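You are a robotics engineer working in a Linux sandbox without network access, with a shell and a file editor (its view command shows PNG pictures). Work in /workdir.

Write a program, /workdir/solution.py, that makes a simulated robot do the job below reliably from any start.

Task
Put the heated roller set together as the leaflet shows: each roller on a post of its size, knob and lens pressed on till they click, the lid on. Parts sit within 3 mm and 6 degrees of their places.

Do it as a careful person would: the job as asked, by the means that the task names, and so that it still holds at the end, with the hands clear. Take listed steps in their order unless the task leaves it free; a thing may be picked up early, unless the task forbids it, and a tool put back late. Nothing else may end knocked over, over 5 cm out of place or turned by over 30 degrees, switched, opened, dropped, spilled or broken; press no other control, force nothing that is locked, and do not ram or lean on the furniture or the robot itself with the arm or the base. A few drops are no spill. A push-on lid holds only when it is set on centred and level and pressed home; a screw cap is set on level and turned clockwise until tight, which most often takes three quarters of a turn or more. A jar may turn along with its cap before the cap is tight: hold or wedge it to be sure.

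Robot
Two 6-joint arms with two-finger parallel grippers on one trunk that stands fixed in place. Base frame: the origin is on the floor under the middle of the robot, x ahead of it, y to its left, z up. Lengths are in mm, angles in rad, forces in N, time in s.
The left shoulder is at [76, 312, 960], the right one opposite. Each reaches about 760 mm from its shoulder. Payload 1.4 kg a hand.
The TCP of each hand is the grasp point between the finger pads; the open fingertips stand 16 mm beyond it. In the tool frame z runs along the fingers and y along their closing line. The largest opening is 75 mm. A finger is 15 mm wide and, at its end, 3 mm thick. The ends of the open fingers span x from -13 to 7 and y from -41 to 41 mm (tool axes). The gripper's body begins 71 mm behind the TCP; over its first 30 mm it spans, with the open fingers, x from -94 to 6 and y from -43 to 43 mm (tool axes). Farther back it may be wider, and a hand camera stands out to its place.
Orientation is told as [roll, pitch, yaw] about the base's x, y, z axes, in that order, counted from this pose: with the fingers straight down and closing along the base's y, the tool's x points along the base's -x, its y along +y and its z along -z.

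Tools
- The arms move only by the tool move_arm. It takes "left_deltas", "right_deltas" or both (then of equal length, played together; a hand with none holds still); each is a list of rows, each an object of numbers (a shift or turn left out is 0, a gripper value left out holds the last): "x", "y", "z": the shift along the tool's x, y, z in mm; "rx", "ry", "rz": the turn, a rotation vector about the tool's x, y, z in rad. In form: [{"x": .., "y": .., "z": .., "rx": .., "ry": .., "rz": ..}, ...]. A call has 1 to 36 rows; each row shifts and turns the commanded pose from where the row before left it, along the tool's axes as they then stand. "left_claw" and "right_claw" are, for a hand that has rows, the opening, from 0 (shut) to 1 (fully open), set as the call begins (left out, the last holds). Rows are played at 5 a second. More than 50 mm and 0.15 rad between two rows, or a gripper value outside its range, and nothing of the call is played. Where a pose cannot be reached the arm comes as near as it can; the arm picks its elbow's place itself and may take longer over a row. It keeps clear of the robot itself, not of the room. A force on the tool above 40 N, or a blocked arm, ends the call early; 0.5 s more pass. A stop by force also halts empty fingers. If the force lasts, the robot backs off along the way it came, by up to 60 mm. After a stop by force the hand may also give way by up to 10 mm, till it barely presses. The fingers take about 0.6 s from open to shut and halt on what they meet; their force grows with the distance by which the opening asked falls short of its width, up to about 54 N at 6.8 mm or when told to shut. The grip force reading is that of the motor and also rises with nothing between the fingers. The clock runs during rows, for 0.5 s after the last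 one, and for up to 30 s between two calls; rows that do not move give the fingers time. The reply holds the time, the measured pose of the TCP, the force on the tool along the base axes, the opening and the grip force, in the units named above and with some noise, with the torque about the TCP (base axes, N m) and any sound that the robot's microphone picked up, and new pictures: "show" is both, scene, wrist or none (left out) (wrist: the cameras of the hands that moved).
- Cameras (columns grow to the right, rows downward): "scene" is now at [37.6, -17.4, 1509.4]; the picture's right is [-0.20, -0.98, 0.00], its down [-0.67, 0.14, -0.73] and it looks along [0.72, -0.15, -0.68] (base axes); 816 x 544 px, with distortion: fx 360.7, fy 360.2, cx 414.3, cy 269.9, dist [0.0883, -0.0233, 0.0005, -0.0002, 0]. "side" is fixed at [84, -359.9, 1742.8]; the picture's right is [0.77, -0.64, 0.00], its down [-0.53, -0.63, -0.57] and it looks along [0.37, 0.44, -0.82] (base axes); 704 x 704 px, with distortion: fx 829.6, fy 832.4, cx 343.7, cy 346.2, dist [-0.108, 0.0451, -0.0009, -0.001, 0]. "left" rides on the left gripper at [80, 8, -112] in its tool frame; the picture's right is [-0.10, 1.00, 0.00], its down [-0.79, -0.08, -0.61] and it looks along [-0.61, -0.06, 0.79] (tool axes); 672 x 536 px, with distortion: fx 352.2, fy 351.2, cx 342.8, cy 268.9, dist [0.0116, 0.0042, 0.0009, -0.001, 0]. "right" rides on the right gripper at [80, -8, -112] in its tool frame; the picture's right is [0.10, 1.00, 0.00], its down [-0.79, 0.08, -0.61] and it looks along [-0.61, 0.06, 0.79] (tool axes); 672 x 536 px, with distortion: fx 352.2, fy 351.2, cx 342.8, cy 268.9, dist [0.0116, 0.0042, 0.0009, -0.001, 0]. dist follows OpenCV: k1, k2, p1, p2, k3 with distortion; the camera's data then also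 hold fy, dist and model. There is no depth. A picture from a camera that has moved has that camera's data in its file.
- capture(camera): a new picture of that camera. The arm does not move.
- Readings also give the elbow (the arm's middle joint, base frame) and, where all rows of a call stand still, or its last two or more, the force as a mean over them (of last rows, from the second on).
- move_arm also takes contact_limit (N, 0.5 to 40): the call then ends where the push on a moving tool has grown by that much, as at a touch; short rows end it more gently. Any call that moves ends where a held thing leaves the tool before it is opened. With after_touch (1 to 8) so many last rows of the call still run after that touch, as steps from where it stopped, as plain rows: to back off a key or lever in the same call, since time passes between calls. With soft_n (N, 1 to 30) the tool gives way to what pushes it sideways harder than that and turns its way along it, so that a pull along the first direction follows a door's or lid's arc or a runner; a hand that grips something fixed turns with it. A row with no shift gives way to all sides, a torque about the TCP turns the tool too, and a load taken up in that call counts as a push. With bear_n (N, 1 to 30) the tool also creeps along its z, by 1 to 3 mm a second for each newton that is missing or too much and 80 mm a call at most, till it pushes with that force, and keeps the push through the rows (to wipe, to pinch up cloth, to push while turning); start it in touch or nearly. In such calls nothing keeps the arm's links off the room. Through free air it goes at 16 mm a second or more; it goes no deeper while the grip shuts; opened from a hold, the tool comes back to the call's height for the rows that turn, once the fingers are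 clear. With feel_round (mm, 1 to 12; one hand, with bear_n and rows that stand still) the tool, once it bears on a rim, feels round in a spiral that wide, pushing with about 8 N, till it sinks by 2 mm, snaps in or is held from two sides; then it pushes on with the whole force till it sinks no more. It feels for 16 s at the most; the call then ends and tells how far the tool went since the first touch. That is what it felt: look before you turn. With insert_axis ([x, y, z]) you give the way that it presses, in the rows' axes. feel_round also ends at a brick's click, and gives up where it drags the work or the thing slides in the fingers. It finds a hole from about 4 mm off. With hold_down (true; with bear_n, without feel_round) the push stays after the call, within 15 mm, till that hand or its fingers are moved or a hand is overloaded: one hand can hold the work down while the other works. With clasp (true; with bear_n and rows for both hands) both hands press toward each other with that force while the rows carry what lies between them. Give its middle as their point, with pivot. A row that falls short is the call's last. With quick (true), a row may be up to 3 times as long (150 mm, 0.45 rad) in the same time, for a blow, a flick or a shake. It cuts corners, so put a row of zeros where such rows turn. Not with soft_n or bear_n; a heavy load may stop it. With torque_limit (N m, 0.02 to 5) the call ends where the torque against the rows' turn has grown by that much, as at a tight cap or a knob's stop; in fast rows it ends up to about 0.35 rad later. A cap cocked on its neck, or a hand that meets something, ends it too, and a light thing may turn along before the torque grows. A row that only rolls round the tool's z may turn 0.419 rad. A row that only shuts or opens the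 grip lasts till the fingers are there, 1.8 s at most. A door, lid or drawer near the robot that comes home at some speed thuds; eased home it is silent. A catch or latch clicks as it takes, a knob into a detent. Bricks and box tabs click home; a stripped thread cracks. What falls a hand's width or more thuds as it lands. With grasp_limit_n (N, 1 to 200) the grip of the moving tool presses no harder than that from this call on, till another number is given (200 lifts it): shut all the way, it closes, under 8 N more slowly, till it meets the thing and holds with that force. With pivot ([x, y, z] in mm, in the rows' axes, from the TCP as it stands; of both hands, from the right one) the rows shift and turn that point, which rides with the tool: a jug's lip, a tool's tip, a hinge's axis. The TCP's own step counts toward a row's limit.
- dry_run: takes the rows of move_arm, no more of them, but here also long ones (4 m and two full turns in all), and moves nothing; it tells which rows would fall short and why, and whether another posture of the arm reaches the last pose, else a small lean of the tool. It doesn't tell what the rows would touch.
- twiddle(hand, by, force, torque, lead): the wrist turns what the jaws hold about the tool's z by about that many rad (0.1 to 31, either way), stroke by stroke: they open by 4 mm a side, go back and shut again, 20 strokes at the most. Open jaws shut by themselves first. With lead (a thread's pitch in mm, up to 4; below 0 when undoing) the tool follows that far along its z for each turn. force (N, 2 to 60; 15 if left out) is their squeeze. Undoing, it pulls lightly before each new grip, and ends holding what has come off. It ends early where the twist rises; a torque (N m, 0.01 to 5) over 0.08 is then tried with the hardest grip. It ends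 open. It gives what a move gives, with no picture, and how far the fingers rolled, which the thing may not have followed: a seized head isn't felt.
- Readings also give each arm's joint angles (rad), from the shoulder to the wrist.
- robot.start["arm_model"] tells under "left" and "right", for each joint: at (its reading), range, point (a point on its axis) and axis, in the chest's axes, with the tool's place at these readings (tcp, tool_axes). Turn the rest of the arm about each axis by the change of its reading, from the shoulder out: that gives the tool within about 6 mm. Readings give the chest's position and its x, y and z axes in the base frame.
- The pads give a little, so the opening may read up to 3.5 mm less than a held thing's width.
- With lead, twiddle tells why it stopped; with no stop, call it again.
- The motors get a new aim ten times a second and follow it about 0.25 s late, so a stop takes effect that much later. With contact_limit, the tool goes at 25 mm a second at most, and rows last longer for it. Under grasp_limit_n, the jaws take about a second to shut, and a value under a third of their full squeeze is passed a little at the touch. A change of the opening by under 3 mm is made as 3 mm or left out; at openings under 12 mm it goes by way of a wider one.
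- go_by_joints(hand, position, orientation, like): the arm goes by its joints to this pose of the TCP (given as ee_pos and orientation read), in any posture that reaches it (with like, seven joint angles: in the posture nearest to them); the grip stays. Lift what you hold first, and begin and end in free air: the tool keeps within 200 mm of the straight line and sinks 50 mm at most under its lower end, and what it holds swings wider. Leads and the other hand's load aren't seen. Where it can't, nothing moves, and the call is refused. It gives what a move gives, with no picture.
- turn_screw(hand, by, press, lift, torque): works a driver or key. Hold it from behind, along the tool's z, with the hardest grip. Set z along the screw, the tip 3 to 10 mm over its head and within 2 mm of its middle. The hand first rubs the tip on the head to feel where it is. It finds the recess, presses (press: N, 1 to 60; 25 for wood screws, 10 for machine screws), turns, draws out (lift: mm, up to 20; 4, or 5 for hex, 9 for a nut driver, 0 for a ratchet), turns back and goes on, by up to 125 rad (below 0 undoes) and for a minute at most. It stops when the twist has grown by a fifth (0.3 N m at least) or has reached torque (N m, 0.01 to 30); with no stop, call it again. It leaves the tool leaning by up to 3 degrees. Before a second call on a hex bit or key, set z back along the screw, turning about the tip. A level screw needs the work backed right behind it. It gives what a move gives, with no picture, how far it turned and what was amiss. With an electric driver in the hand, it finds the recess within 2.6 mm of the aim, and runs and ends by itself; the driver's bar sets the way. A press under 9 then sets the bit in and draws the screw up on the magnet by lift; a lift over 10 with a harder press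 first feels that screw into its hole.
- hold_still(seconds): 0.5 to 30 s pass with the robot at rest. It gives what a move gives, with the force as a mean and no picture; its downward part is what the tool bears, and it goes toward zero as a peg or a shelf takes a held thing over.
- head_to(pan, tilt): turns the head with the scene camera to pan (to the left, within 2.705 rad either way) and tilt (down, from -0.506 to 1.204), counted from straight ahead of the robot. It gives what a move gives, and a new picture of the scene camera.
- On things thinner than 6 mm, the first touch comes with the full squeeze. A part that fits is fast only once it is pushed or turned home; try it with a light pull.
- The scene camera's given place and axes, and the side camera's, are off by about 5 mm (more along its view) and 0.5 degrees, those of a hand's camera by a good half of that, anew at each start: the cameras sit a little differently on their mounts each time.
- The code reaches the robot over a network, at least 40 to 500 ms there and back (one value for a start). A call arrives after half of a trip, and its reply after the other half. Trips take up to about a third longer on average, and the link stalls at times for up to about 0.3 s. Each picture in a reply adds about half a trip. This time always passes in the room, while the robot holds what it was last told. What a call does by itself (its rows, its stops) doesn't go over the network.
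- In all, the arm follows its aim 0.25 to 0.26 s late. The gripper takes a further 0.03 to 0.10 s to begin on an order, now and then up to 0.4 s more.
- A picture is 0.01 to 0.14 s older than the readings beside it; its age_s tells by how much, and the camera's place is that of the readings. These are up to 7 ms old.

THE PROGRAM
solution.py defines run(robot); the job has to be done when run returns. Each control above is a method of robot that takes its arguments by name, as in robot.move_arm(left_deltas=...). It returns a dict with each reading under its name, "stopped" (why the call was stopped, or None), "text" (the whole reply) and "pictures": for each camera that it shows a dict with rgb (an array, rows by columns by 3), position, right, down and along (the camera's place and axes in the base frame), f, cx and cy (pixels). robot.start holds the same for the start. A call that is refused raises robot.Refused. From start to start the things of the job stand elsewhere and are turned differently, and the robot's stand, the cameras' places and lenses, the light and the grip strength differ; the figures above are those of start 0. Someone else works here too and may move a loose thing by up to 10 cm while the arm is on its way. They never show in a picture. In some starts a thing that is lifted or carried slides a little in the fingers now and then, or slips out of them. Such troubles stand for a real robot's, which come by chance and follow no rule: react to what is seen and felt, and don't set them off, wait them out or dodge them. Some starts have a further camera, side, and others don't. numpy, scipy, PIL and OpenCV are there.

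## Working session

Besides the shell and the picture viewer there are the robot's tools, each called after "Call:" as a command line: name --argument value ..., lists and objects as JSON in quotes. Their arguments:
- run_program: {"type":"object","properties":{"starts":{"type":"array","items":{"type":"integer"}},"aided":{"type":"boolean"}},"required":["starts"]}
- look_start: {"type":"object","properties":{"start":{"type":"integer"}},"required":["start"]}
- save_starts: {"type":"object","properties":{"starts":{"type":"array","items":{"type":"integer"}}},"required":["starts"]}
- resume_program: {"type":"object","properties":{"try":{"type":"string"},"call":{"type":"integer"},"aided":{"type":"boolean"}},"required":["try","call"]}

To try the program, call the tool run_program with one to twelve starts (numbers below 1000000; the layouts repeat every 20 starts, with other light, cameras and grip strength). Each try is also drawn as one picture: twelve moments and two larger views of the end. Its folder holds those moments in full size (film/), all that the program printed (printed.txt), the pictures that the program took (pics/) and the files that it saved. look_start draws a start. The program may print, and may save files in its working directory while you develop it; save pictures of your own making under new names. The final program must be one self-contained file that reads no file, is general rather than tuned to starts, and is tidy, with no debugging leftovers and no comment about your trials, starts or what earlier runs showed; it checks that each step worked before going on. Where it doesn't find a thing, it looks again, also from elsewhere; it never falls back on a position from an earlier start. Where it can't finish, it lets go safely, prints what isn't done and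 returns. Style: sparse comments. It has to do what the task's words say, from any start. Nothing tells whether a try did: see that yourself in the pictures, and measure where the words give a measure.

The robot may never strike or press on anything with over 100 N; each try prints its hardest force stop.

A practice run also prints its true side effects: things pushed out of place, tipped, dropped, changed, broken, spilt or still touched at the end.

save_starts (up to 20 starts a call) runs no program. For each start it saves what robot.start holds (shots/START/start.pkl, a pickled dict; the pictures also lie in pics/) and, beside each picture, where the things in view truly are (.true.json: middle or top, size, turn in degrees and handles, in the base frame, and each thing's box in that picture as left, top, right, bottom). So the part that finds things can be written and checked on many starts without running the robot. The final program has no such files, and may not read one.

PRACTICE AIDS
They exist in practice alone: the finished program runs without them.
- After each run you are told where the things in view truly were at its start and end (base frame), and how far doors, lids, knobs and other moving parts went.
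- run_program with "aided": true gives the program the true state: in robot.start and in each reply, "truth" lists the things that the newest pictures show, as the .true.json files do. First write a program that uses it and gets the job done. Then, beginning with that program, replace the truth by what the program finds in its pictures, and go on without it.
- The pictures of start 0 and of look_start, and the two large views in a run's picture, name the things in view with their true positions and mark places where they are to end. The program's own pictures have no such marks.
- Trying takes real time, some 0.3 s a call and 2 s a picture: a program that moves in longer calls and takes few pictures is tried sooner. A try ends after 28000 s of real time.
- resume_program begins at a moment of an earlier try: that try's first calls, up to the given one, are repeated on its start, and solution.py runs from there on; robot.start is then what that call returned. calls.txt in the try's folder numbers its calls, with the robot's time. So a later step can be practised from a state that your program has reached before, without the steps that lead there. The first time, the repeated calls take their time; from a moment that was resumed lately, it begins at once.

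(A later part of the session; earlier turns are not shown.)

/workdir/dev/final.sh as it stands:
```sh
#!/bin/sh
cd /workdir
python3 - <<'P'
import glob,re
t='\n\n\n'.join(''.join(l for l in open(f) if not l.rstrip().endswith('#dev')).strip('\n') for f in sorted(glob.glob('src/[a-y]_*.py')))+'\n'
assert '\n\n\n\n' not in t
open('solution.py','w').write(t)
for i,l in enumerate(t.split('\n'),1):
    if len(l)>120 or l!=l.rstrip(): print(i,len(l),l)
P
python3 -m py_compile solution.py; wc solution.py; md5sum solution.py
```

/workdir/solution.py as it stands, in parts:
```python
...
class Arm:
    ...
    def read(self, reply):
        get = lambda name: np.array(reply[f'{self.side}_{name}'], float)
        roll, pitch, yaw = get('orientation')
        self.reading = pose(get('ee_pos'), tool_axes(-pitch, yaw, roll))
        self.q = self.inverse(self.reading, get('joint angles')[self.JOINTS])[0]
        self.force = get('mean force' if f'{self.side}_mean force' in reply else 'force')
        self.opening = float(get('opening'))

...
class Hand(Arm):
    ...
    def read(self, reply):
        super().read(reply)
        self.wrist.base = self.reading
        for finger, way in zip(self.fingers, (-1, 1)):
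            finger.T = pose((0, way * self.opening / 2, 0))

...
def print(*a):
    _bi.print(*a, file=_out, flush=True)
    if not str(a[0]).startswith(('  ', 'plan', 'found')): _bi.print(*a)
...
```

Call:
run_program --starts '[105,106,107,109,110,111,112,113,114,115,116,148]'

```text
start 105: the program ran to its end; ended at 784 s after 307 calls; force stops 0; side effects: none; picture: runs/039_start105/film.png
truly, at the start (base frame, mm): large roller middle [503.0, 257.0, 779.0], turned 180.0 degrees; large roller middle [503.0, 187.0, 779.0], turned 180.0 degrees; medium roller middle [503.0, 119.0, 779.0], turned 180.0 degrees; medium roller middle [503.0, 55.0, 779.0], turned 180.0 degrees; small roller middle [503.0, -45.0, 779.0], turned 180.0 degrees; small roller middle [503.0, -103.0, 779.0], turned 180.0 degrees; pin cup middle [503.0, -197.0, 774.0], turned 180.0 degrees; roller lid middle [661.0, -110.0, 793.0], turned -90.0 degrees; heat knob middle [553.0, -140.0, 757.0], turned 180.0 degrees; lamp lens middle [563.0, -200.0, 758.0], turned 180.0 degrees; green work board middle [575.0, 25.0, 744.0], turned -90.0 degrees; roller heater middle [638.0, 160.0, 791.0], turned -90.0 degrees
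truly, at the end (base frame, mm): large roller middle [685.0, 227.0, 815.0], turned 179.0 degrees; large roller middle [625.0, 228.0, 815.0], turned 175.0 degrees; medium roller middle [685.0, 178.0, 815.0], turned -159.0 degrees; medium roller middle [624.0, 178.0, 815.0], turned -153.0 degrees; small roller middle [685.0, 134.0, 815.0], turned -147.0 degrees; small roller middle [625.0, 133.0, 815.0], turned -144.0 degrees; pin cup middle [655.0, 90.0, 810.0], turned -106.0 degrees; roller lid middle [654.0, 159.0, 829.0], turned -90.0 degrees; heat knob middle [574.0, 100.0, 793.0], turned -160.0 degrees; lamp lens middle [574.0, 235.0, 794.0], turned -129.0 degrees
Trying again: the large roller is not where it was.
The roller set is put together.
calls 307 clock 784.1 real 870 cpu 122

start 106: the program ran to its end; ended at 931 s after 376 calls; force stops 0; side effects: none; picture: runs/039_start106/film.png
truly, at the start (base frame, mm): large roller middle [503.0, 257.0, 779.0], turned 180.0 degrees; large roller middle [503.0, 187.0, 779.0], turned 180.0 degrees; medium roller middle [503.0, 119.0, 779.0], turned 180.0 degrees; medium roller middle [503.0, 55.0, 779.0], turned 180.0 degrees; small roller middle [503.0, -45.0, 779.0], turned 180.0 degrees; small roller middle [503.0, -103.0, 779.0], turned 180.0 degrees; pin cup middle [503.0, -197.0, 774.0], turned 180.0 degrees; roller lid middle [661.0, -110.0, 793.0], turned -90.0 degrees; heat knob middle [553.0, -140.0, 757.0], turned 180.0 degrees; lamp lens middle [563.0, -200.0, 758.0], turned 180.0 degrees; green work board middle [575.0, 25.0, 744.0], turned -90.0 degrees; hair towel middle [576.0, 576.0, 763.0], its own corners [[556.0, 567.0, 745.0], [682.0, 479.0, 748.0], [667.0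, 660.0, 745.0], [465.0, 712.0, 745.0]], 33% lying open
truly, at the end (base frame, mm): large roller middle [684.0, 228.0, 815.0], turned -180.0 degrees; large roller middle [625.0, 228.0, 815.0], turned -176.0 degrees; medium roller middle [685.0, 178.0, 815.0], turned -159.0 degrees; medium roller middle [625.0, 178.0, 815.0], turned -153.0 degrees; small roller middle [685.0, 134.0, 815.0], turned -148.0 degrees; small roller middle [625.0, 133.0, 815.0], turned -141.0 degrees; pin cup middle [655.0, 90.0, 810.0], turned -160.0 degrees; roller lid middle [655.0, 160.0, 829.0], turned -90.0 degrees; heat knob middle [574.0, 100.0, 793.0], turned -159.0 degrees; lamp lens middle [574.0, 235.0, 794.0], turned -116.0 degrees; hair towel middle [576.0, 576.0, 763.0], its own corners [[556.0, 567.0, 745.0], [682.0, 479.0, 748.0], [667.0, 660.0, 745.0], [465.0, 712.0, 745.0]], 33% lying open
Trying again: the large roller is not where it was.
Trying again: the lens has not clicked.
The roller set is put together.
calls 376 clock 930.5 real 1045 cpu 149

start 107: the program ran to its end; ended at 658 s after 311 calls; force stops 0; side effects: none; picture: runs/039_start107/film.png
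truly, at the start (base frame, mm): large roller middle [503.0, 257.0, 779.0], turned 180.0 degrees; large roller middle [503.0, 187.0, 779.0], turned 180.0 degrees; medium roller middle [503.0, 119.0, 779.0], turned 180.0 degrees; medium roller middle [503.0, 55.0, 779.0], turned 180.0 degrees; small roller middle [503.0, -45.0, 779.0], turned 180.0 degrees; small roller middle [503.0, -103.0, 779.0], turned 180.0 degrees; pin cup middle [503.0, -197.0, 774.0], turned 180.0 degrees; roller lid middle [661.0, -110.0, 793.0], turned -90.0 degrees; heat knob middle [553.0, -140.0, 757.0], turned 180.0 degrees; lamp lens middle [563.0, -200.0, 758.0], turned 180.0 degrees; hair towel middle [576.0, 576.0, 763.0], its own corners [[556.0, 567.0, 745.0], [682.0, 479.0, 748.0], [667.0, 660.0, 745.0], [465.0, 712.0, 745.0]], 33% lying open
truly, at the end (base frame, mm): large roller middle [684.0, 228.0, 815.0], turned 179.0 degrees; large roller middle [624.0, 228.0, 815.0], turned -173.0 degrees; medium roller middle [685.0, 178.0, 815.0], turned -158.0 degrees; medium roller middle [624.0, 178.0, 815.0], turned -143.0 degrees; small roller middle [685.0, 134.0, 815.0], turned -147.0 degrees; small roller middle [624.0, 134.0, 815.0], turned -144.0 degrees; pin cup middle [655.0, 90.0, 810.0], turned -107.0 degrees; roller lid middle [654.0, 160.0, 829.0], turned -90.0 degrees; heat knob middle [573.0, 100.0, 793.0], turned -159.0 degrees; lamp lens middle [573.0, 235.0, 794.0], turned -132.0 degrees; hair towel middle [576.0, 576.0, 763.0], its own corners [[556.0, 567.0, 745.0], [682.0, 479.0, 748.0], [667.0, 660.0, 745.0], [465.0, 712.0, 745.0]], 33% lying open
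The roller set is put together.
calls 311 clock 657.8 real 825 cpu 120

start 109: the program ran to its end; ended at 702 s after 315 calls; force stops 0; side effects: none; picture: runs/039_start109/film.png
truly, at the start (base frame, mm): large roller middle [503.0, 257.0, 779.0], turned 180.0 degrees; large roller middle [503.0, 187.0, 779.0], turned 180.0 degrees; medium roller middle [503.0, 119.0, 779.0], turned 180.0 degrees; medium roller middle [503.0, 55.0, 779.0], turned 180.0 degrees; small roller middle [503.0, -45.0, 779.0], turned 180.0 degrees; small roller middle [503.0, -103.0, 779.0], turned 180.0 degrees; pin cup middle [503.0, -197.0, 774.0], turned 180.0 degrees; roller lid middle [661.0, -110.0, 793.0], turned -90.0 degrees; heat knob middle [553.0, -140.0, 757.0], turned 180.0 degrees; lamp lens middle [563.0, -200.0, 758.0], turned 180.0 degrees; hair towel middle [576.0, 576.0, 763.0], its own corners [[556.0, 567.0, 745.0], [682.0, 479.0, 748.0], [667.0, 660.0, 745.0], [465.0, 712.0, 745.0]], 33% lying open
truly, at the end (base frame, mm): large roller middle [684.0, 228.0, 815.0], turned 179.0 degrees; large roller middle [625.0, 228.0, 815.0], turned -173.0 degrees; medium roller middle [685.0, 178.0, 815.0], turned -158.0 degrees; medium roller middle [625.0, 177.0, 815.0], turned -153.0 degrees; small roller middle [685.0, 134.0, 815.0], turned -146.0 degrees; small roller middle [625.0, 134.0, 815.0], turned -134.0 degrees; pin cup middle [655.0, 90.0, 810.0], turned -107.0 degrees; roller lid middle [654.0, 160.0, 829.0], turned -90.0 degrees; heat knob middle [573.0, 100.0, 793.0], turned -159.0 degrees; lamp lens middle [574.0, 235.0, 794.0], turned -132.0 degrees; hair towel middle [576.0, 576.0, 763.0], its own corners [[556.0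, 567.0, 745.0], [682.0, 479.0, 748.0], [667.0, 660.0, 745.0], [465.0, 712.0, 745.0]], 33% lying open
The roller set is put together.
calls 315 clock 701.6 real 866 cpu 124

start 110: the program ran to its end; ended at 688 s after 314 calls; force stops 0; side effects: none; picture: runs/039_start110/film.png
truly, at the start (base frame, mm): large roller middle [503.0, 257.0, 779.0], turned 180.0 degrees; large roller middle [503.0, 187.0, 779.0], turned 180.0 degrees; medium roller middle [503.0, 119.0, 779.0], turned 180.0 degrees; medium roller middle [503.0, 55.0, 779.0], turned 180.0 degrees; small roller middle [503.0, -45.0, 779.0], turned 180.0 degrees; small roller middle [503.0, -103.0, 779.0], turned 180.0 degrees; pin cup middle [503.0, -197.0, 774.0], turned 180.0 degrees; roller lid middle [661.0, -110.0, 793.0], turned -90.0 degrees; heat knob middle [553.0, -140.0, 757.0], turned 180.0 degrees; lamp lens middle [563.0, -200.0, 758.0], turned 180.0 degrees; hair towel middle [576.0, 576.0, 763.0], its own corners [[556.0, 567.0, 745.0], [682.0, 479.0, 748.0], [667.0, 660.0, 745.0], [465.0, 712.0, 745.0]], 33% lying open
truly, at the end (base frame, mm): large roller middle [684.0, 227.0, 815.0], turned 179.0 degrees; large roller middle [624.0, 228.0, 815.0], turned -173.0 degrees; medium roller middle [685.0, 178.0, 815.0], turned -158.0 degrees; medium roller middle [625.0, 178.0, 815.0], turned -153.0 degrees; small roller middle [685.0, 134.0, 815.0], turned -147.0 degrees; small roller middle [624.0, 134.0, 815.0], turned -144.0 degrees; pin cup middle [655.0, 90.0, 810.0], turned -108.0 degrees; roller lid middle [654.0, 159.0, 829.0], turned -90.0 degrees; heat knob middle [573.0, 100.0, 793.0], turned -160.0 degrees; lamp lens middle [573.0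, 235.0, 794.0], turned -131.0 degrees; hair towel middle [576.0, 576.0, 763.0], its own corners [[556.0, 567.0, 745.0], [682.0, 479.0, 748.0], [667.0, 660.0, 745.0], [465.0, 712.0, 745.0]], 33% lying open
The roller set is put together.
calls 314 clock 688.1 real 848 cpu 125

start 111: the program ran to its end; ended at 761 s after 388 calls; force stops 0; side effects: none; picture: runs/039_start111/film.png
truly, at the start (base frame, mm): large roller middle [503.0, 257.0, 779.0], turned 180.0 degrees; large roller middle [503.0, 187.0, 779.0], turned 180.0 degrees; medium roller middle [503.0, 119.0, 779.0], turned 180.0 degrees; medium roller middle [503.0, 55.0, 779.0], turned 180.0 degrees; small roller middle [503.0, -45.0, 779.0], turned 180.0 degrees; small roller middle [503.0, -103.0, 779.0], turned 180.0 degrees; pin cup middle [503.0, -197.0, 774.0], turned 180.0 degrees; roller lid middle [661.0, -110.0, 793.0], turned -90.0 degrees; heat knob middle [553.0, -140.0, 757.0], turned 180.0 degrees; lamp lens middle [563.0, -200.0, 758.0], turned 180.0 degrees; hair towel middle [576.0, 576.0, 763.0], its own corners [[556.0, 567.0, 745.0], [682.0, 479.0, 748.0], [667.0, 660.0, 745.0], [465.0, 712.0, 745.0]], 33% lying open
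truly, at the end (base frame, mm): large roller middle [684.0, 228.0, 815.0], turned -178.0 degrees; large roller middle [624.0, 228.0, 815.0], turned -173.0 degrees; medium roller middle [685.0, 178.0, 815.0], turned -159.0 degrees; medium roller middle [624.0, 178.0, 815.0], turned -153.0 degrees; small roller middle [684.0, 134.0, 815.0], turned -147.0 degrees; small roller middle [625.0, 134.0, 815.0], turned -136.0 degrees; pin cup middle [655.0, 90.0, 810.0], turned -107.0 degrees; roller lid middle [654.0, 159.0, 829.0], turned -90.0 degrees; heat knob middle [573.0, 100.0, 793.0], turned -159.0 degrees; lamp lens middle [574.0, 235.0, 794.0], turned -130.0 degrees; hair towel middle [576.0, 576.0, 763.0], its own corners [[556.0, 567.0, 745.0], [682.0, 479.0, 748.0], [667.0, 660.0, 745.0], [465.0, 712.0, 745.0]], 33% lying open
Trying again: the lens does not go in.
The roller set is put together.
calls 388 clock 761.3 real 938 cpu 132

start 112: the program ran to its end; ended at 743 s after 344 calls; force stops 0; side effects: none; picture: runs/039_start112/film.png
truly, at the start (base frame, mm): large roller middle [503.0, 257.0, 779.0], turned 180.0 degrees; large roller middle [503.0, 187.0, 779.0], turned 180.0 degrees; medium roller middle [503.0, 119.0, 779.0], turned 180.0 degrees; medium roller middle [503.0, 55.0, 779.0], turned 180.0 degrees; small roller middle [503.0, -45.0, 779.0], turned 180.0 degrees; small roller middle [503.0, -103.0, 779.0], turned 180.0 degrees; pin cup middle [503.0, -197.0, 774.0], turned 180.0 degrees; roller lid middle [661.0, -110.0, 793.0], turned -90.0 degrees; heat knob middle [553.0, -140.0, 757.0], turned 180.0 degrees; lamp lens middle [563.0, -200.0, 758.0], turned 180.0 degrees; green work board middle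 [575.0, 25.0, 744.0], turned -90.0 degrees; roller heater middle [638.0, 160.0, 791.0], turned -90.0 degrees
truly, at the end (base frame, mm): large roller middle [684.0, 228.0, 815.0], turned -179.0 degrees; large roller middle [625.0, 228.0, 815.0], turned -174.0 degrees; medium roller middle [685.0, 178.0, 815.0], turned -158.0 degrees; medium roller middle [625.0, 178.0, 815.0], turned -152.0 degrees; small roller middle [685.0, 134.0, 815.0], turned -146.0 degrees; small roller middle [625.0, 134.0, 815.0], turned -143.0 degrees; pin cup middle [655.0, 90.0, 810.0], turned -106.0 degrees; roller lid middle [655.0, 160.0, 829.0], turned -90.0 degrees; heat knob middle [573.0, 100.0, 793.0], turned -159.0 degrees; lamp lens middle [573.0, 235.0, 794.0], turned -128.0 degrees; roller heater middle [638.0, 160.0, 791.0], turned -90.0 degrees
Trying again: the lid has slipped out.
The roller set is put together.
calls 344 clock 743.4 real 860 cpu 126

start 113: the program ran to its end; ended at 638 s after 298 calls; force stops 0; side effects: none; picture: runs/039_start113/film.png
truly, at the start (base frame, mm): large roller middle [503.0, 257.0, 779.0], turned 180.0 degrees; large roller middle [503.0, 187.0, 779.0], turned 180.0 degrees; medium roller middle [503.0, 119.0, 779.0], turned 180.0 degrees; medium roller middle [503.0, 55.0, 779.0], turned 180.0 degrees; small roller middle [503.0, -45.0, 779.0], turned 180.0 degrees; small roller middle [503.0, -103.0, 779.0], turned 180.0 degrees; pin cup middle [503.0, -197.0, 774.0], turned 180.0 degrees; roller lid middle [661.0, -110.0, 793.0], turned -90.0 degrees; heat knob middle [553.0, -140.0, 757.0], turned 180.0 degrees; lamp lens middle [563.0, -200.0, 758.0], turned 180.0 degrees; green work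 board middle [575.0, 25.0, 744.0], turned -90.0 degrees; roller heater middle [638.0, 160.0, 791.0], turned -90.0 degrees
truly, at the end (base frame, mm): large roller middle [684.0, 227.0, 815.0], turned 179.0 degrees; large roller middle [624.0, 228.0, 815.0], turned -173.0 degrees; medium roller middle [685.0, 178.0, 815.0], turned -159.0 degrees; medium roller middle [625.0, 178.0, 815.0], turned -153.0 degrees; small roller middle [685.0, 134.0, 815.0], turned -147.0 degrees; small roller middle [625.0, 134.0, 815.0], turned -144.0 degrees; pin cup middle [655.0, 90.0, 810.0], turned -106.0 degrees; roller lid middle [654.0, 160.0, 829.0], turned -90.0 degrees; heat knob middle [573.0, 100.0, 793.0], turned -161.0 degrees; lamp lens middle [574.0, 235.0, 794.0], turned -130.0 degrees
The roller set is put together.
calls 298 clock 638.4 real 796 cpu 121

start 114: the program ran to its end; ended at 709 s after 320 calls; force stops 0; side effects: none; picture: runs/039_start114/film.png
truly, at the start (base frame, mm): large roller middle [503.0, 257.0, 779.0], turned 180.0 degrees; large roller middle [503.0, 187.0, 779.0], turned 180.0 degrees; medium roller middle [503.0, 119.0, 779.0], turned 180.0 degrees; medium roller middle [503.0, 55.0, 779.0], turned 180.0 degrees; small roller middle [503.0, -45.0, 779.0], turned 180.0 degrees; small roller middle [503.0, -103.0, 779.0], turned 180.0 degrees; pin cup middle [503.0, -197.0, 774.0], turned 180.0 degrees; roller lid middle [661.0, -110.0, 793.0], turned -90.0 degrees; heat knob middle [553.0, -140.0, 757.0], turned 180.0 degrees; lamp lens middle [563.0, -200.0, 758.0], turned 180.0 degrees; hair towel middle [576.0, 576.0, 763.0], its own corners [[556.0, 567.0, 745.0], [682.0, 479.0, 748.0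], [667.0, 660.0, 745.0], [465.0, 712.0, 745.0]], 33% lying open
truly, at the end (base frame, mm): large roller middle [684.0, 227.0, 815.0], turned 179.0 degrees; large roller middle [625.0, 228.0, 815.0], turned -173.0 degrees; medium roller middle [685.0, 178.0, 815.0], turned -159.0 degrees; medium roller middle [624.0, 178.0, 815.0], turned -153.0 degrees; small roller middle [685.0, 134.0, 815.0], turned -146.0 degrees; small roller middle [625.0, 133.0, 815.0], turned -134.0 degrees; pin cup middle [655.0, 90.0, 810.0], turned -107.0 degrees; roller lid middle [654.0, 160.0, 829.0], turned -90.0 degrees; heat knob middle [573.0, 100.0, 793.0], turned -160.0 degrees; lamp lens middle [574.0, 235.0, 794.0], turned -131.0 degrees; hair towel middle [576.0, 576.0, 763.0], its own corners [[556.0, 567.0, 745.0], [682.0, 479.0, 748.0], [667.0, 660.0, 745.0], [465.0, 712.0, 745.0]], 33% lying open
The roller set is put together.
calls 320 clock 709.3 real 862 cpu 122

start 115: the program ran to its end; ended at 663 s after 298 calls; force stops 0; side effects: none; picture: runs/039_start115/film.png
truly, at the start (base frame, mm): large roller middle [503.0, 257.0, 779.0], turned 180.0 degrees; large roller middle [503.0, 187.0, 779.0], turned 180.0 degrees; medium roller middle [503.0, 119.0, 779.0], turned 180.0 degrees; medium roller middle [503.0, 55.0, 779.0], turned 180.0 degrees; small roller middle [503.0, -45.0, 779.0], turned 180.0 degrees; small roller middle [503.0, -103.0, 779.0], turned 180.0 degrees; pin cup middle [503.0, -197.0, 774.0], turned 180.0 degrees; roller lid middle [661.0, -110.0, 793.0], turned -90.0 degrees; heat knob middle [553.0, -140.0, 757.0], turned 180.0 degrees; lamp lens middle [563.0, -200.0, 758.0], turned 180.0 degrees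; roller heater middle [638.0, 160.0, 791.0], turned -90.0 degrees; green work board middle [575.0, 25.0, 744.0], turned -90.0 degrees
truly, at the end (base frame, mm): large roller middle [685.0, 228.0, 815.0], turned -177.0 degrees; large roller middle [624.0, 228.0, 815.0], turned -175.0 degrees; medium roller middle [685.0, 178.0, 815.0], turned -160.0 degrees; medium roller middle [625.0, 178.0, 815.0], turned -153.0 degrees; small roller middle [684.0, 135.0, 815.0], turned -147.0 degrees; small roller middle [624.0, 133.0, 815.0], turned -142.0 degrees; pin cup middle [655.0, 90.0, 810.0], turned -121.0 degrees; roller lid middle [655.0, 160.0, 829.0], turned -90.0 degrees; heat knob middle [573.0, 100.0, 793.0], turned -160.0 degrees; lamp lens middle [574.0, 235.0, 794.0], turned -130.0 degrees; hair towel middle [576.0, 576.0, 763.0], its own corners [[556.0, 567.0, 745.0], [682.0, 479.0, 748.0], [667.0, 660.0, 745.0], [465.0, 712.0, 745.0]], 33% lying open
Trying again: the large roller is not where it was.
The roller set is put together.
calls 298 clock 662.8 real 802 cpu 122

start 116: the program ran to its end; ended at 810 s after 332 calls; force stops 0; side effects: none; picture: runs/039_start116/film.png
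truly, at the start (base frame, mm): large roller middle [503.0, 257.0, 779.0], turned 180.0 degrees; large roller middle [503.0, 187.0, 779.0], turned 180.0 degrees; medium roller middle [503.0, 119.0, 779.0], turned 180.0 degrees; medium roller middle [503.0, 55.0, 779.0], turned 180.0 degrees; small roller middle [503.0, -45.0, 779.0], turned 180.0 degrees; small roller middle [503.0, -103.0, 779.0], turned 180.0 degrees; pin cup middle [503.0, -197.0, 774.0], turned 180.0 degrees; roller lid middle [661.0, -110.0, 793.0], turned -90.0 degrees; heat knob middle [553.0, -140.0, 757.0], turned 180.0 degrees; lamp lens middle [563.0, -200.0, 758.0], turned 180.0 degrees; green work board middle [575.0, 25.0, 744.0], turned -90.0 degrees; roller heater middle [638.0, 160.0, 791.0], turned -90.0 degrees
truly, at the end (base frame, mm): large roller middle [684.0, 228.0, 815.0], turned 179.0 degrees; large roller middle [624.0, 228.0, 815.0], turned -173.0 degrees; medium roller middle [685.0, 178.0, 815.0], turned -159.0 degrees; medium roller middle [625.0, 178.0, 815.0], turned -153.0 degrees; small roller middle [685.0, 134.0, 815.0], turned -146.0 degrees; small roller middle [625.0, 134.0, 815.0], turned -144.0 degrees; pin cup middle [655.0, 89.0, 810.0], turned -107.0 degrees; roller lid middle [654.0, 159.0, 829.0], turned -90.0 degrees; heat knob middle [574.0, 100.0, 793.0], turned -160.0 degrees; lamp lens middle [573.0, 235.0, 794.0], turned -132.0 degrees
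The roller set is put together.
calls 332 clock 809.4 real 877 cpu 119

start 148: the program ran to its end; ended at 815 s after 347 calls; force stops 0; side effects: none; picture: runs/039_start148/film.png
truly, at the start (base frame, mm): large roller middle [503.0, 257.0, 779.0], turned 180.0 degrees; large roller middle [503.0, 187.0, 779.0], turned 180.0 degrees; medium roller middle [503.0, 119.0, 779.0], turned 180.0 degrees; medium roller middle [503.0, 55.0, 779.0], turned 180.0 degrees; small roller middle [503.0, -45.0, 779.0], turned 180.0 degrees; small roller middle [503.0, -103.0, 779.0], turned 180.0 degrees; pin cup middle [503.0, -197.0, 774.0], turned 180.0 degrees; roller lid middle [661.0, -110.0, 793.0], turned -90.0 degrees; heat knob middle [553.0, -140.0, 757.0], turned 180.0 degrees; lamp lens middle [563.0, -200.0, 758.0], turned 180.0 degrees; roller heater middle [638.0, 160.0, 791.0], turned -90.0 degrees; green work board middle [575.0, 25.0, 744.0], turned -90.0 degrees
truly, at the end (base frame, mm): large roller middle [685.0, 228.0, 815.0], turned 178.0 degrees; large roller middle [625.0, 228.0, 815.0], turned -173.0 degrees; medium roller middle [685.0, 177.0, 815.0], turned -159.0 degrees; medium roller middle [625.0, 177.0, 815.0], turned -153.0 degrees; small roller middle [685.0, 134.0, 815.0], turned -147.0 degrees; small roller middle [625.0, 134.0, 815.0], turned -144.0 degrees; pin cup middle [655.0, 90.0, 810.0], turned -160.0 degrees; roller lid middle [654.0, 159.0, 829.0], turned -90.0 degrees; heat knob middle [574.0, 100.0, 793.0], turned -161.0 degrees; lamp lens middle [574.0, 235.0, 794.0], turned -132.0 degrees; hair towel middle [576.0, 576.0, 763.0], its own corners [[556.0, 567.0, 745.0], [682.0, 479.0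, 748.0], [667.0, 660.0, 745.0], [465.0, 712.0, 745.0]], 33% lying open
The roller set is put together.
calls 347 clock 814.5 real 918 cpu 127
```

```bash
cd /workdir; awk '/plan lens left/{f=1} f' runs/039_start111/log.txt | grep -v "^      try" | cut -c1-140 | sed 's/ hea:.*len:/ len:/; s/ lar:.*len:/ len:/' | head -64; echo; awk '/plan press/{f=1} f' runs/039_start106/log.txt | grep -v "^      try\|look" | cut -c1-140 | head -24
```

```text
plan lens left 4.4 [ 20.  -33.6  -8.5] False
    look #175 l [-1.3  2.5 -1.1 -1.8 -1.5 -3.3] [-0.   0.6  0.9] sma:3/1.0 sma:7/1.0 pin:27/0.6 len:39/1.0 kno:19/1.0 lid:20/0.9
    look #177 l [-1.6  3.  -1.5 -1.9 -1.5 -3.3] [-0.4  1.1  0.6] pin:16/0.8 len:43/1.0 kno:14/1.0 lid:20/1.0
    align [ 3.3 -0.6  0.7] None
    grasp miss [-1.7  1.  -2.8]
    opening 12.6
    look #185 l [-0.9  2.8  0.  -1.8 -1.4 -3.3] [0.5 0.9 1.9] pin:21/0.9 len:17/0.9 kno:12/1.0 lid:6/1.0
    look #187 l [-1.7  1.1 -2.  -1.7 -1.6 -3.7] [-0.4 -0.7  0. ] hea:41/0.9 lar:13/1.0 lar:1/1.0 med:47/0.9 sma:8/0.0 sma:55/1.0 pin:16/0.8 
    look #190 l [-1.8  1.7 -2.3 -1.7 -1.6 -3.7] [-0.6 -0.2 -0.2] len:17/0.9 lid:31/1.0
    align [1.6 0.2 3. ] None
    look #196 l [-0.8  2.1 -1.  -1.8 -1.5 -3.8] [0.3 0.2 1. ] len:17/1.0 lid:31/1.0
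    align [-1.5  0.3 -2.2] None
    look #200 l [-1.7  2.1 -2.  -1.7 -1.6 -3.9] [-0.6  0.2 -0.1] len:17/0.9 lid:31/1.0
    align [ 0.  -0.3  1.7] None
    dipped [ 1.8 -0.8 -5.6]
    down [1.1 0.  4.3] [-0.5  0. ] [-1.3  0.1  6.2]
    look #208 l [-1.7  1.  -2.  -1.7 -1.7 -3.8] [-0.5 -0.9 -0.1] len:16/0.9 lid:32/1.0
    align [ 0.1 -0.4  1.4] None
    dipped [ 0.4 -0.2 -6.3]
    down [ 1.3 -1.3  4.3] [-0.2  0.2] [2.  0.1 7.4]
    look #215 l [-1.7  1.  -2.1 -1.7 -1.7 -3.8] [-0.5 -0.9 -0.2] len:15/1.0 lid:32/1.0
    align [ 1.  -0.7  0.9] None
    look #218 l [-1.3  1.5 -1.7 -1.7 -1.6 -3.9] [-0.2 -0.3  0.1] len:16/1.0 lid:31/1.0
    align [-0.4  0.4 -1.5] None
    dipped [ 0.5  0.  -6.9]
    down [1.7 0.1 4.2] [-0.7  0.2] [2.7 0.2 6.5]
    look #225 l [-0.8  1.3 -1.1 -1.7 -1.5 -3.9] [ 0.4 -0.5  0.9] len:16/1.0 lid:31/1.0
    align [ 2.2 -0.3  0.9] None
    look #228 l [-1.5  1.4 -2.  -1.7 -1.6 -3.9] [-0.4 -0.5  0. ] len:16/0.9 lid:31/1.0
    align [ 1.1 -0.2  1.7] None
    look #230 l [-1.6  1.3 -2.2 -1.6 -1.7 -3.9] [-0.4 -0.5 -0.1] len:17/0.9 lid:31/1.0
    align [ 0.1 -0.2  1.5] None
    dipped [-1.2 -0.2 -5.1]
    down [-0.4 -0.   4.5] [-0.1 -0.1] [-1.6  0.3  5.5]
    look #239 l [-1.5  1.8 -2.1 -1.7 -1.6 -3.9] [-0.5 -0.  -0. ] len:18/1.0 lid:29/1.0
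    align [-1.2  0.4 -2.4] None
    look #245 l [-1.3  1.8 -1.9 -1.7 -1.6 -3.9] [-0.3 -0.1  0.1] len:18/1.0 lid:30/1.0
    align [-0.8 -0.2 -2.4] None
    dipped [ 1.2 -0.3 -4.8]
    down [ 4.1 -1.1  5.8] [-1.3  0.4] [2.8 0.  6.5]
    look #253 l [-1.2  1.5 -1.  -1.6 -1.6 -3.9] [-0.  -0.4  1.2] len:19/0.6 lid:31/1.0
    align [-0.5  0.3 -1.7] None
    dipped [-3.5  0.3 -6.2]
    down [-0.2  0.2  3.6] [-0.4  0. ] [2.  0.3 8.2]
Trying again: the lens does not go in.
    look #261 l [-1.2 -0.3 -2.4 -1.6 -1.7 -3.6] [-0.3 -2.1 -0.5] len:17/0.9 lid:16/1.0
    down [-4.  -2.   0.9] [ 0.7 -0.1] [0.6 0.  4.9]
    look #267 l [-0.9  0.3 -0.9 -1.5 -1.7 -3.7] [ 0.1 -1.7  1. ] len:37/0.9 lid:19/1.0
    look #269 l [-0.6  2.6 -1.8 -1.6 -1.6 -3.7] [0.4 0.7 0.3] hea:23/0.9 lar:67/0.9 lar:41/0.9 med:37/0.9 med:58/0.9 sma:41/0.9 sma:29/1.0 l
plan lens left 4.6 [28.  -6.2 -8.5] False
    look #271 l [-1.5  0.1 -2.5 -1.7 -1.8 -3.6] [-0.7 -1.8 -0.4] len:40/0.9 lid:43/0.9
    postures 27 27 34 34
    look #273 l [-1.9 -0.  -2.2 -1.5 -1.8 -3.4] [-1.  -2.  -0.1] len:42/1.0 lid:30/1.0
    align [-0.4 -0.7 -2. ] None
    grasp miss [-0.8  0.2  0.4]
    opening 12.2
    look #276 l [-1.7  0.1 -2.9 -1.7 -1.7 -3.5] [-0.9 -1.9 -0.8] len:21/0.9 lid:33/0.9
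    look #278 l [-1.1  2.2 -2.2 -1.5 -1.7 -3.8] [-0.5  0.2 -0.3] hea:41/1.0 lar:4/1.0 lar:1/0.0 med:50/0.9 sma:17/1.0 sma:53/1.0 pin:17/0.9 
    look #281 l [-1.3  2.2 -2.4 -1.6 -1.6 -3.8] [-0.6  0.3 -0.4] len:21/0.8
    align [ 1.7 -0.3  1.3] None
    look #284 l [-0.4  2.2 -1.6 -1.6 -1.5 -3.8] [0.2 0.3 0.3] len:21/0.9 lid:34/1.0
    align [-0.2  0.2 -1.3] None
    dipped [ 0.6  0.1 -6.3]
    down [ 0.8  0.2 -0.5] [-0.  -0.1] [-0.9 -0.1  5. ]

plan press left 20.0 -10.048454260901797
    align [-1.9 -2.2 -0.2] None
    align [ 0.1 -0.3 -0.8] None
    press 5 [-2.1  0.7  1.8] False [ 5.9 -3.2 -0.8]
    press 17 [-3.9  1.1 13.8] False [ 3.8 -3.4 -5.6]
    press 20 [-2.1 -1.3 19.4] False [ 4.2  0.7 -6.7]
    press 20 [-3.7 -3.4 18.8] False [ 4.8  2.  -6.8]
    press 22 [-1.9 -1.2 20.6] False [ 1.6  1.9 -8.3]
    press 22 [-5.3  0.1 19.6] False [ 4.8  0.7 -7.4]
    seated? [0.2 0.5 1.5] [-1.2 -4.3] 44.1 (np.int64(22), np.float64(0.9545454545454546))
Trying again: the lens has not clicked.
    seated? [0.1 0.6 1.6] [-1.3 -4.1] 44.0 (np.int64(13), np.float64(0.7692307692307693))
    seated? [0.1 0.6 1.6] [-1.3 -4.1] 44.0 (np.int64(13), np.float64(0.7692307692307693))
plan press left 28.0 -9.996429758726809
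    align [-1.   1.7 -1.1] None
    align [-0.8  0.8 -1.3] None
    press 5 [ 0.9 -0.1  5.6] False [ 2.9 -0.6  1.2]
    press 17 [-0.2  0.5 18. ] False [ 2.5 -0.  -2.1]
    press 20 [ 0.3  0.8 22.1] False [-2.  -1.5 -5.2]
   #261 heard snap
    press 20 [ 0.8  1.9 22.8] True [-2.9 -1.8 -5.8]
    seated? [-0.2  1.   1.4] [-1.5 -5. ] 43.3 (np.int64(24), np.float64(1.0))
    seated? [-0.2  1.   1.4] [-1.5 -5. ] 43.3 (np.int64(24), np.float64(1.0))
plan knob right 4.4 [44.  16.7 37.6] False
```

```bash
cd /workdir; dev/final.sh; sed -n 1,20p solution.py; awk '/^class Arm/{s=1} /^class Solid|^def .*_shape|^[A-Z_]+ =/{if(s)s=2} s==2' solution.py | sed -n 1,325p
```

```text
 1703 10539 84734 solution.py
ba907a0b72c6d5cf25ecccc9c99fe7e8  solution.py
"""Puts the heated roller set together in the leaflet's order. Lengths in mm, angles in rad."""
import itertools
import re

import cv2
import numpy as np
from scipy.spatial import ConvexHull
from scipy.spatial.transform import Rotation

DEG = np.pi / 180
UP = np.array([0., 0., 1.])


class Trouble(Exception):
    """A step didn't work."""


def vec(*values):
    return np.array(values, float)

class Solid:
    """A convex piece of a thing. Its colour tells how its outline shows in a picture."""

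    def __init__(self, corners, colour=None):
        self.corners, self.colour = np.array(corners, float), colour
        hull = ConvexHull(self.corners)
        self.planes = np.unique(hull.equations.round(4), axis=0)
        face, corner = np.nonzero(hull.neighbors > np.arange(len(hull.neighbors))[:, None])
        sides = hull.equations[np.c_[face, hull.neighbors[face, corner]]]
        ends = hull.simplices[face[:, None], (corner[:, None] + [1, 2]) % 3]
        sharp = (sides[:, 0, :3] * sides[:, 1, :3]).sum(1) < .9999
        self.sides, self.edges = sides[sharp], self.corners[ends[sharp]]
        self.middle = (self.corners.min(0) + self.corners.max(0)) / 2
        self.radius = np.linalg.norm(self.corners - self.middle, axis=1).max()

    def shows(self, eye):
        """A flat mark is lost when it is seen from the side."""
        flat = self.colour in HUES and np.ptp(self.corners[:, 2]) < 1
        return self.colour and not (flat and abs(unit(eye - self.middle)[2]) < .3)

    def outline(self, eye, step):
        """Points on the outline as seen from the eye, their tangents and their ways out."""
        facing = self.sides[..., :3] @ eye + self.sides[..., 3] > 0
        rim = facing[:, 0] != facing[:, 1]
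        first, along = self.edges[rim, 0], self.edges[rim, 1] - self.edges[rim, 0]
        length = np.linalg.norm(along, axis=1)
        run = np.cumsum(length)
        marks = np.arange(step / 2, length.sum(), step)
        k = np.searchsorted(run, marks)
        points = first[k] + along[k] * (1 - (run[k] - marks) / length[k])[:, None]
        return points, unit(along[k]), unit(points - self.middle)

    def hides(self, points, eye, margin):
        ray = points - eye
        share = np.clip(ray @ (self.middle - eye) / (ray * ray).sum(1), 0, 1)
        near = np.linalg.norm(eye + share[:, None] * ray - self.middle, axis=1) < self.radius + 2
        start = self.planes[:, :3] @ eye + self.planes[:, 3] - margin[near, None]
        slope = ray[near] @ self.planes[:, :3].T + 1e-12
        meet = -start / slope
        enter = np.where(slope < 0, meet, 0).max(1, initial=0)
        leave = np.where(slope > 0, meet, 1).min(1, initial=1)
        near[near] = (leave > enter) & (enter > 0)
        return near

    def gap(self, points):
        return (points @ self.planes[:, :3].T + self.planes[:, 3]).max(1)

    def skin(self, step):
        """Points all over the surface."""
        axes = [np.linspace(a, b, int((b - a) / step) + 2) for a, b in zip(self.corners.min(0), self.corners.max(0))]
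        grid = np.stack(np.meshgrid(*axes), -1).reshape(-1, 3)
        gap = self.gap(grid)
        ridges = [np.linspace(a, b, int(norm(b - a) / step) + 2) for a, b in self.edges]
        return np.unique(np.vstack([grid[(gap < .1) & (gap > -step / 2)], *ridges]).round(1), axis=0)


def lathe(profile, colour=None, at=(0, 0, 0), sides=32):
    angles = np.arange(sides) * 2 * np.pi / sides
    return Solid([vec(r * np.cos(a), r * np.sin(a), z) + at for r, z in profile for a in angles], colour)


def drum(radius, low, high, colour=None, at=(0, 0, 0)):
    return lathe([(radius, low), (radius, high)], colour, at)


def block(xs, ys, zs, colour=None, bevel=0., sunk=False):
    """A box with rounded edges; if sunk, those of its foot are sharp."""
    inner = [(a + bevel, b - bevel) for a, b in (sorted(xs), sorted(ys), (zs[0] - sunk * bevel, zs[1]))]
    ways = unit(vec(*itertools.product((0, 1), repeat=3))[1:]) * bevel
    corners = [vec(inner[0][i], inner[1][j], inner[2][k]) + way * (2 * vec(i, j, k) - 1)
               for i, j, k in itertools.product((0, 1), repeat=3) for way in ways]
    return Solid(np.maximum(corners, (-np.inf, -np.inf, zs[0])), colour)


# The set's measures. A thing's origin is the middle of its foot; the heater's x points away from its panel.
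DECK, POST, RIM = 35.7, 49.8, 7.
SIZES = {  # colour; radius of flange, body, cap mark, post and ring mark; the posts' y
    'large': ('purple', 19.05, 18.15, 11.3, 11., 16.9, 68.),
    'medium': ('pink', 15.55, 14.7, 9.2, 8., 13.4, 18.),
    'small': ('teal', 12.5, 11.65, 7.3, 5.1, 10.3, -26.)}
POST_ROWS = (46., -14.)
SOCKET, SHAFT, CUP_RING, LID_SEAT = vec(-65, 75, DECK), vec(-65, -60, DECK), vec(16, -70, DECK), vec(16, 0, DECK)


def heater_shape():
    solids = [block((-84, 84), (-110, 110), (0, DECK), None, 5), drum(10.4, 0, 5.8, 'black', SOCKET),
              lathe([(2.9, 0), (2.9, 7.3), (1.9, 9.8)], 'any', SHAFT), drum(22.9, 0, 8.7, None, CUP_RING),
              drum(23.2, 8.9, 9, 'bright', CUP_RING), drum(20.7, 8.9, 9, 'hollow', CUP_RING)]
    for colour, _, _, _, post, mark, y in SIZES.values():
        for x in POST_ROWS:
            solids += [drum(mark, 0, .1, colour, (x, y, DECK)),
                       lathe([(post, 0), (post, POST - 4.1), (post - 3, POST)], 'any', (x, y, DECK))]
    for way in (-1, 1):
        for xs, ys in ((way * vec(59.9, 62.2), (-105.2, 105.2)), (vec(-62.2, 62.2), way * vec(102.9, 105.2))):
            solids += [block(LID_SEAT[0] + xs, ys, DECK + vec(0, RIM - .1)),
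                       block(LID_SEAT[0] + xs, ys, DECK + vec(RIM - .1, RIM), 'bright')]
    return solids


def roller_shape(size):
    colour, flange, body, mark = SIZES[size][:4]
    return [drum(body, 4.2, 57.6, colour), drum(mark, 62.7, 62.8, colour), drum(flange, 0, 4.2, 'white'),
            lathe([(flange, 57.6), (flange, 61), (flange - 1.7, 62.7)], 'white')]


def cup_shape():
    return [lathe([(17.2, 0), (19, 2.6), (19, 45)], 'yellow'), drum(12, 45, 53)]


def knob_shape():
    return [lathe([(12.7, 0), (12.7, 16.1), (10.9, 17.9)], 'violet'), drum(4.4, -.1, 0, 'dark')]


def lens_shape():
    return [lathe([(6.7, 0), (6.7, 13.2), (5.9, 15.9), (4, 18), (1.5, 19.1)], 'red')]


def lid_shape():
    return [block((-56.6, 56.6), (-99.7, 99.7), (0, 71.8), 'tint', 3.5, True),
            block((-7.9, 7.9), (-34.6, 34.6), (71.8, 89.5), 'dark', 2.5)]


def finger_shape(side):
    """In tool axes, from the inner face."""
    cuts = [[(x, side * y, z) for x in (7, far) for y in (0, thick)]
            for z, far, thick in ((16, -4, 2.8), (-15.5, -32, 8.2), (-53, -62, 24.5))]
    return [Solid(cuts[0] + cuts[1], 'dark'), Solid(cuts[1] + cuts[2]), block((-70, 8), (0, side * 32), (-80, -53))]


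def palm_shape():
    return [block((-94, 8), (-45, 45), (-101, -56)), block((-94, 15), (-45, 45), (-200, -101))]


def camera_shape(x, y, z):
    return [block((x - 12, x + 24), (y - 15, y + 15), (z - 26, z + 10), None, 12),
            block((15, x), (y - 7, y + 7), (z - 18, z))]


HUES = {  # hue, half its width, and the saturations between which it comes to count
    'purple': (260, 28, .2, .3), 'pink': (338, 17, .2, .3), 'teal': (177, 16, .3, .42), 'yellow': (43, 9, .47, .6),
    'red': (2, 16, .55, .7), 'violet': (262, 55, .07, .13)}
LIGHTER = {'dark': -1, 'hollow': -1, 'bright': 1}
TELLING, FAINT = [*HUES, 'tint', 'dark', 'black'], ['any', 'bright', 'hollow']


def member(rgb, colour):
    """How much each white-balanced pixel is of this colour, from 0 to 1."""
    hsv = cv2.cvtColor(np.ascontiguousarray(rgb, np.float32).reshape(1, -1, 3), cv2.COLOR_RGB2HSV)
    hue, sat, value = hsv[0].T.reshape(3, *rgb.shape[:-1])
    if colour == 'tint':
        return ramp(rgb @ np.float32([.35, -1, .65]) / (rgb.mean(-1) + .03), -.2, .2)
    if colour == 'dark':
        return ramp(np.log(value + .02), -.4, -1.5)
    if colour == 'white':
        return ramp(sat, .27, .15) * ramp(value, .3, .45)
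    if colour == 'black':
        return ramp(value, .42, .3) * ramp(sat, .3, .2)
    middle, width, pale, full = HUES[colour]
    off = abs((hue - middle + 180) % 360 - 180)
    return ramp(off, width * 1.25, width * .75) * ramp(sat, pale, full) * ramp(value, .06, .12)


def camera_pose(picture):
    U, _, V = np.linalg.svd(np.array([picture['right'], picture['down'], picture['along']], float).T)
    return pose(picture['position'], U @ V)


class View:
    """A picture, with the frame of the camera that took it."""

    def __init__(self, picture, camera):
        self.camera = camera
        self.focal = vec(picture['f'], picture.get('fy', picture['f']))
        self.centre = vec(picture['cx'], picture['cy'])
        self.dist = vec(*picture.get('dist', [0] * 5))
        rgb = picture['rgb']
        self.size = vec(*rgb.shape[1::-1])
        small = cv2.resize(rgb, None, fx=.25, fy=.25, interpolation=cv2.INTER_AREA).reshape(-1, 3) + np.float32(1)
        low, high = small.min(1), small.max(1)
        grey = (low > .62 * high) & (high < 250)
        white = np.median(small[grey & (low >= np.percentile(low[grey], 88))], 0)
        camera.casts.append(white / white[1])
        white = np.median(camera.casts, 0) * max(white[1], 150)
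        self.image = cv2.GaussianBlur((rgb / white).astype(np.float32), (0, 0), .7)
        self.maps = {}

    def project(self, points):
        local = place(inv(self.camera.pose), points)
        x, y = np.moveaxis(local[..., :2] / np.maximum(local[..., 2:], 1), -1, 0)
        r = np.minimum(x * x + y * y, 2)
        k1, k2, p1, p2, k3 = self.dist
        gain = 1 + r * (k1 + r * (k2 + r * k3))
        bent = [x * gain + 2 * p1 * x * y + p2 * (r + 2 * x * x), y * gain + 2 * p2 * x * y + p1 * (r + 2 * y * y)]
        return np.stack(bent, -1) * self.focal + self.centre

    def rays(self, pixels):
        flat = ((pixels - self.centre) / self.focal).reshape(-1, 1, 2)
        flat = cv2.undistortPoints(flat, np.eye(3), self.dist)[:, 0]
        return np.c_[flat, np.ones(len(flat))] @ self.camera.pose[:3, :3].T

    def shows(self, pixels, border=5):
        return ((pixels > border) & (pixels < self.size - border - 1)).all(-1)

    def share(self, colour):
        if colour not in self.maps:
            self.maps[colour] = member(self.image, colour).astype(np.float32)
        return self.maps[colour]

    def blobs(self, colour, least=6, things=()):
        """The rays to the patches of a colour, the largest first. They are cut apart along the things' outlines."""
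        mask = np.uint8(self.share(colour) > .5)
        for thing in things:
            corners = self.project(place(thing.pose, thing.solids[0].corners))
            if self.shows(corners).any():
                cv2.polylines(mask, [cv2.convexHull(np.int32(corners))], True, 0, 2)
        _, _, stats, middles = cv2.connectedComponentsWithStats(cv2.morphologyEx(mask, cv2.MORPH_OPEN, np.ones((2, 2))))
        order = [k for k in 1 + np.argsort(-stats[1:, 4]) if stats[k, 4] >= least][:12]
        return self.rays(middles[order] - .5) if order else np.zeros((0, 3))

    def sample(self, image, pixels):
        return cv2.remap(image, pixels.astype(np.float32), None, cv2.INTER_LINEAR)

    def likeness(self, edges, moves, depth):
        """For each move of the edges: how far their colours then lie inside them and not outside."""
        points = np.einsum('mij,nj->mni', moves[:, :3, :3], edges.points) + moves[:, None, :3, 3]
        pixels = self.project(points)
        across = edges.normals * np.maximum(depth * edges.scale, 1.3)[:, None]
        total = np.zeros(len(moves))
        for colour in set(edges.colours):
            these, share = edges.colours == colour, self.share(colour)
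            inside = self.sample(share, pixels[:, these] - across[these])
            outside = self.sample(share, pixels[:, these] + across[these])
            total += np.maximum(inside - outside, 0).sum(1)
        return total

    def seek(self, edges, reach):
        """Searches across each edge for the step that its colour makes; gives its offset and its weight."""
        steps = np.arange(-np.ceil(reach.max()) - 3, np.ceil(reach.max()) + 3.1, .5)
        pixels = edges.pixels[:, None] + steps[:, None] * edges.normals[:, None]
        aside = 1.2 * edges.normals[:, None, ::-1] * [1, -1]
        line = sum(self.sample(self.image, pixels + k * aside) for k in (-1, 0, 1)) / 3
        slope = np.linalg.norm(line[:, 2:] - line[:, :-2], axis=2)
        inside, outside, steps = line[:, 1:-9], line[:, 9:-1], steps[5:-5]
        depth = np.where(edges.colours == 'yellow', 3.5, 1.3) * edges.scale  # the glossy cup pales at its outline
        deeper = self.sample(self.image, pixels[:, 5:-5] - (np.maximum(depth, 2)[:, None] * edges.normals)[:, None])
        before, here, after = slope[:, 3:-5], slope[:, 4:-4], slope[:, 5:-3]
        light_in, light_out = inside.mean(2), outside.mean(2)
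        contrast = here / (light_in + light_out + .15)
        score = (here >= before) * (here > after) * (contrast > .015) * contrast / (contrast + .05)
        score *= self.shows(pixels[:, 5:-5], 3) * (abs(steps) <= reach[:, None])
        lighter = (light_in - light_out) / (light_in + light_out + .01)
        for colour in set(edges.colours) - {'any'}:
            these = edges.colours == colour
            if colour in LIGHTER:
                fits = ramp(LIGHTER[colour] * lighter[these], .01, .08)
            else:
                own = np.maximum(member(inside[these], colour), .7 * member(deeper[these], colour))
                fits = ramp(own - member(outside[these], colour), .05, .5)
            if colour == 'violet':  # in shade it is all but black
                fits = np.maximum(fits, ramp(-lighter[these], .05, .2) * ramp(light_in[these], .35, .25))
            score[these] *= fits
        best = (score * np.exp(-1.4 * (steps / reach[:, None]) ** 2)).argmax(1)
        at = np.arange(len(best)), best
        bend = np.minimum(before[at] - 2 * here[at] + after[at], -1e-6)
        return steps[best] + np.clip(.25 * (before[at] - after[at]) / bend, -.5, .5), score[at]

    def closeness(self, edges):
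        """Counts the edges that lie just on the picture's, and a little against it those that don't."""
        if not len(edges.points):
            return 0
        offset, score = self.seek(edges, np.full(len(edges.points), 2.5))
        return ((score > .1) * np.exp(-(offset / np.maximum(.7, .35 * edges.scale)) ** 2) - .25).sum()


class Edges:
    """The points of some things' outlines that a view should show."""

    def __init__(self, view, things, others=(), spacing=4.):
        eye = view.camera.pose[:3, 3]
        poses = {thing: thing.pose for thing in (*things, *others)}
        rows, solids = [np.zeros((0, 11))], []
        for k, thing in enumerate(things):
            T = poses[thing]
            local = place(inv(T), eye)
            for solid in thing.solids:
                if solid.shows(local):
                    step = spacing * norm(solid.middle - local) / view.focal[0]
                    points, along, out = solid.outline(local, min(step, solid.radius / 3))
                    rows.append(np.c_[place(T, points), along @ T[:3, :3].T, out @ T[:3, :3].T,
                                      np.tile([k, len(solids)], (len(points), 1))])
                    solids.append(solid)
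        rows = np.vstack(rows)
        colours = np.array([solid.colour for solid in solids], 'U6')
        self.whole = np.isin(colours[rows[:, 10].astype(int)], TELLING).sum()
        depth = place(inv(view.camera.pose), rows[:, :3])[:, 2]
        rows = rows[(depth > 25) & view.shows(view.project(rows[:, :3]))]
        for thing, T in poses.items():
            local, points = place(inv(T), eye), place(inv(T), rows[:, :3])
            own = rows[:, 9] == (things.index(thing) if thing in things else -1)
            margin, hidden = np.where(own, -.3, 1.), np.zeros(len(rows), bool)
            for solid in thing.solids:
                hidden |= solid.hides(points, local, margin)
            rows = rows[~hidden]
        self.points, self.owner = rows[:, :3], rows[:, 9].astype(int)
        self.colours = colours[rows[:, 10].astype(int)]
        self.pixels = view.project(self.points)
        self.scale = view.focal[0] / np.linalg.norm(self.points - eye, axis=1)
        normals = unit(view.project(self.points + .1 * rows[:, 3:6]) - self.pixels)[:, ::-1] * [1, -1]
        out = view.project(self.points + .1 * rows[:, 6:9]) - self.pixels
        self.normals = normals * np.sign((out * normals).sum(1))[:, None]

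    def telling(self):
        these = np.isin(self.colours, TELLING)
        for name in ('points', 'owner', 'colours', 'pixels', 'scale', 'normals'):
            setattr(self, name, getattr(self, name)[these])
        return self


class Frame:
    """A pose T on a parent frame, or on a base that the robot reports; with solids it is a thing."""

    def __init__(self, world, parent=None, T=np.eye(4), doubt=0., solids=(), name=''):
        self.parent, self.T, self.solids, self.name = parent, T, solids, name
        self.base = np.eye(4)
        self.known = True
```

```bash
cd /workdir; grep -n "print\|open(\|pickle\|truth\|#dev\|origin" solution.py; python3 - <<'E'
import ast,re,builtins
src=open('solution.py').read();t=ast.parse(src)
defs=[n.name for n in ast.walk(t) if isinstance(n,(ast.FunctionDef,ast.ClassDef))]
print('unused defs',[d for d in defs if len(re.findall(r'\b'+d+r'\b',src))<2])
# unused locals and arguments
for f in ast.walk(t):
    if isinstance(f,ast.FunctionDef):
        st={n.id for n in ast.walk(f) if isinstance(n,ast.Name) and isinstance(n.ctx,ast.Store)}|{a.arg for a in f.args.args}
        ld={n.id for n in ast.walk(f) if isinstance(n,ast.Name) and isinstance(n.ctx,ast.Load)}
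        u=st-ld-{'_','self'}
        if u:print(f.name,u)
at=set(re.findall(r'self\.(\w+)',src))
print('attrs once',[a for a in at if len(re.findall(r'\.'+a+r'\b',src))<2 and a not in defs and not a.isupper()])
g=[n.id for x in t.body if isinstance(x,ast.Assign) for tg in x.targets for n in ast.walk(tg) if isinstance(n,ast.Name)]
print('globals once',[a for a in g if len(re.findall(r'\b'+a+r'\b',src))<2])
names={n.id for n in ast.walk(t) if isinstance(n,ast.Name) and isinstance(n.ctx,ast.Load)}
bound={n.id for n in ast.walk(t) if isinstance(n,ast.Name) and isinstance(n.ctx,ast.Store)}|set(defs)|{a.arg for a in ast.walk(t) if isinstance(a,ast.arg)}|{(a.asname or a.name) for n in ast.walk(t) if isinstance(n,(ast.Import,ast.ImportFrom)) for a in n.names}|set(dir(builtins))|{'trouble'}
print('undefined',names-bound)
E
```

```text
337:# The set's measures. A thing's origin is the middle of its foot; the heater's x points away from its panel.
1278:        hull = ConvexHull(np.vstack([self.footprints, self.footprints - (nearer, 0)]))
1279:        points = grid(400, 15) + (*self.footprints.mean(0), self.table.at[2])
1333:        self.footprints = np.vstack([place(thing.pose, thing.solids[0].corners) for thing in self.obstacles()])[:, :2]
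1666:                print(f'Trying again: {trouble}.')
1695:        print(f'Stopped: {trouble}.')
1701:        print(f'The hands could not be cleared: {trouble}.')
1703:    print('Not done: ' + ', '.join(left) + '.' if left else 'The roller set is put together.')
unused defs []
attrs once ['force']
globals once []
undefined set()
```

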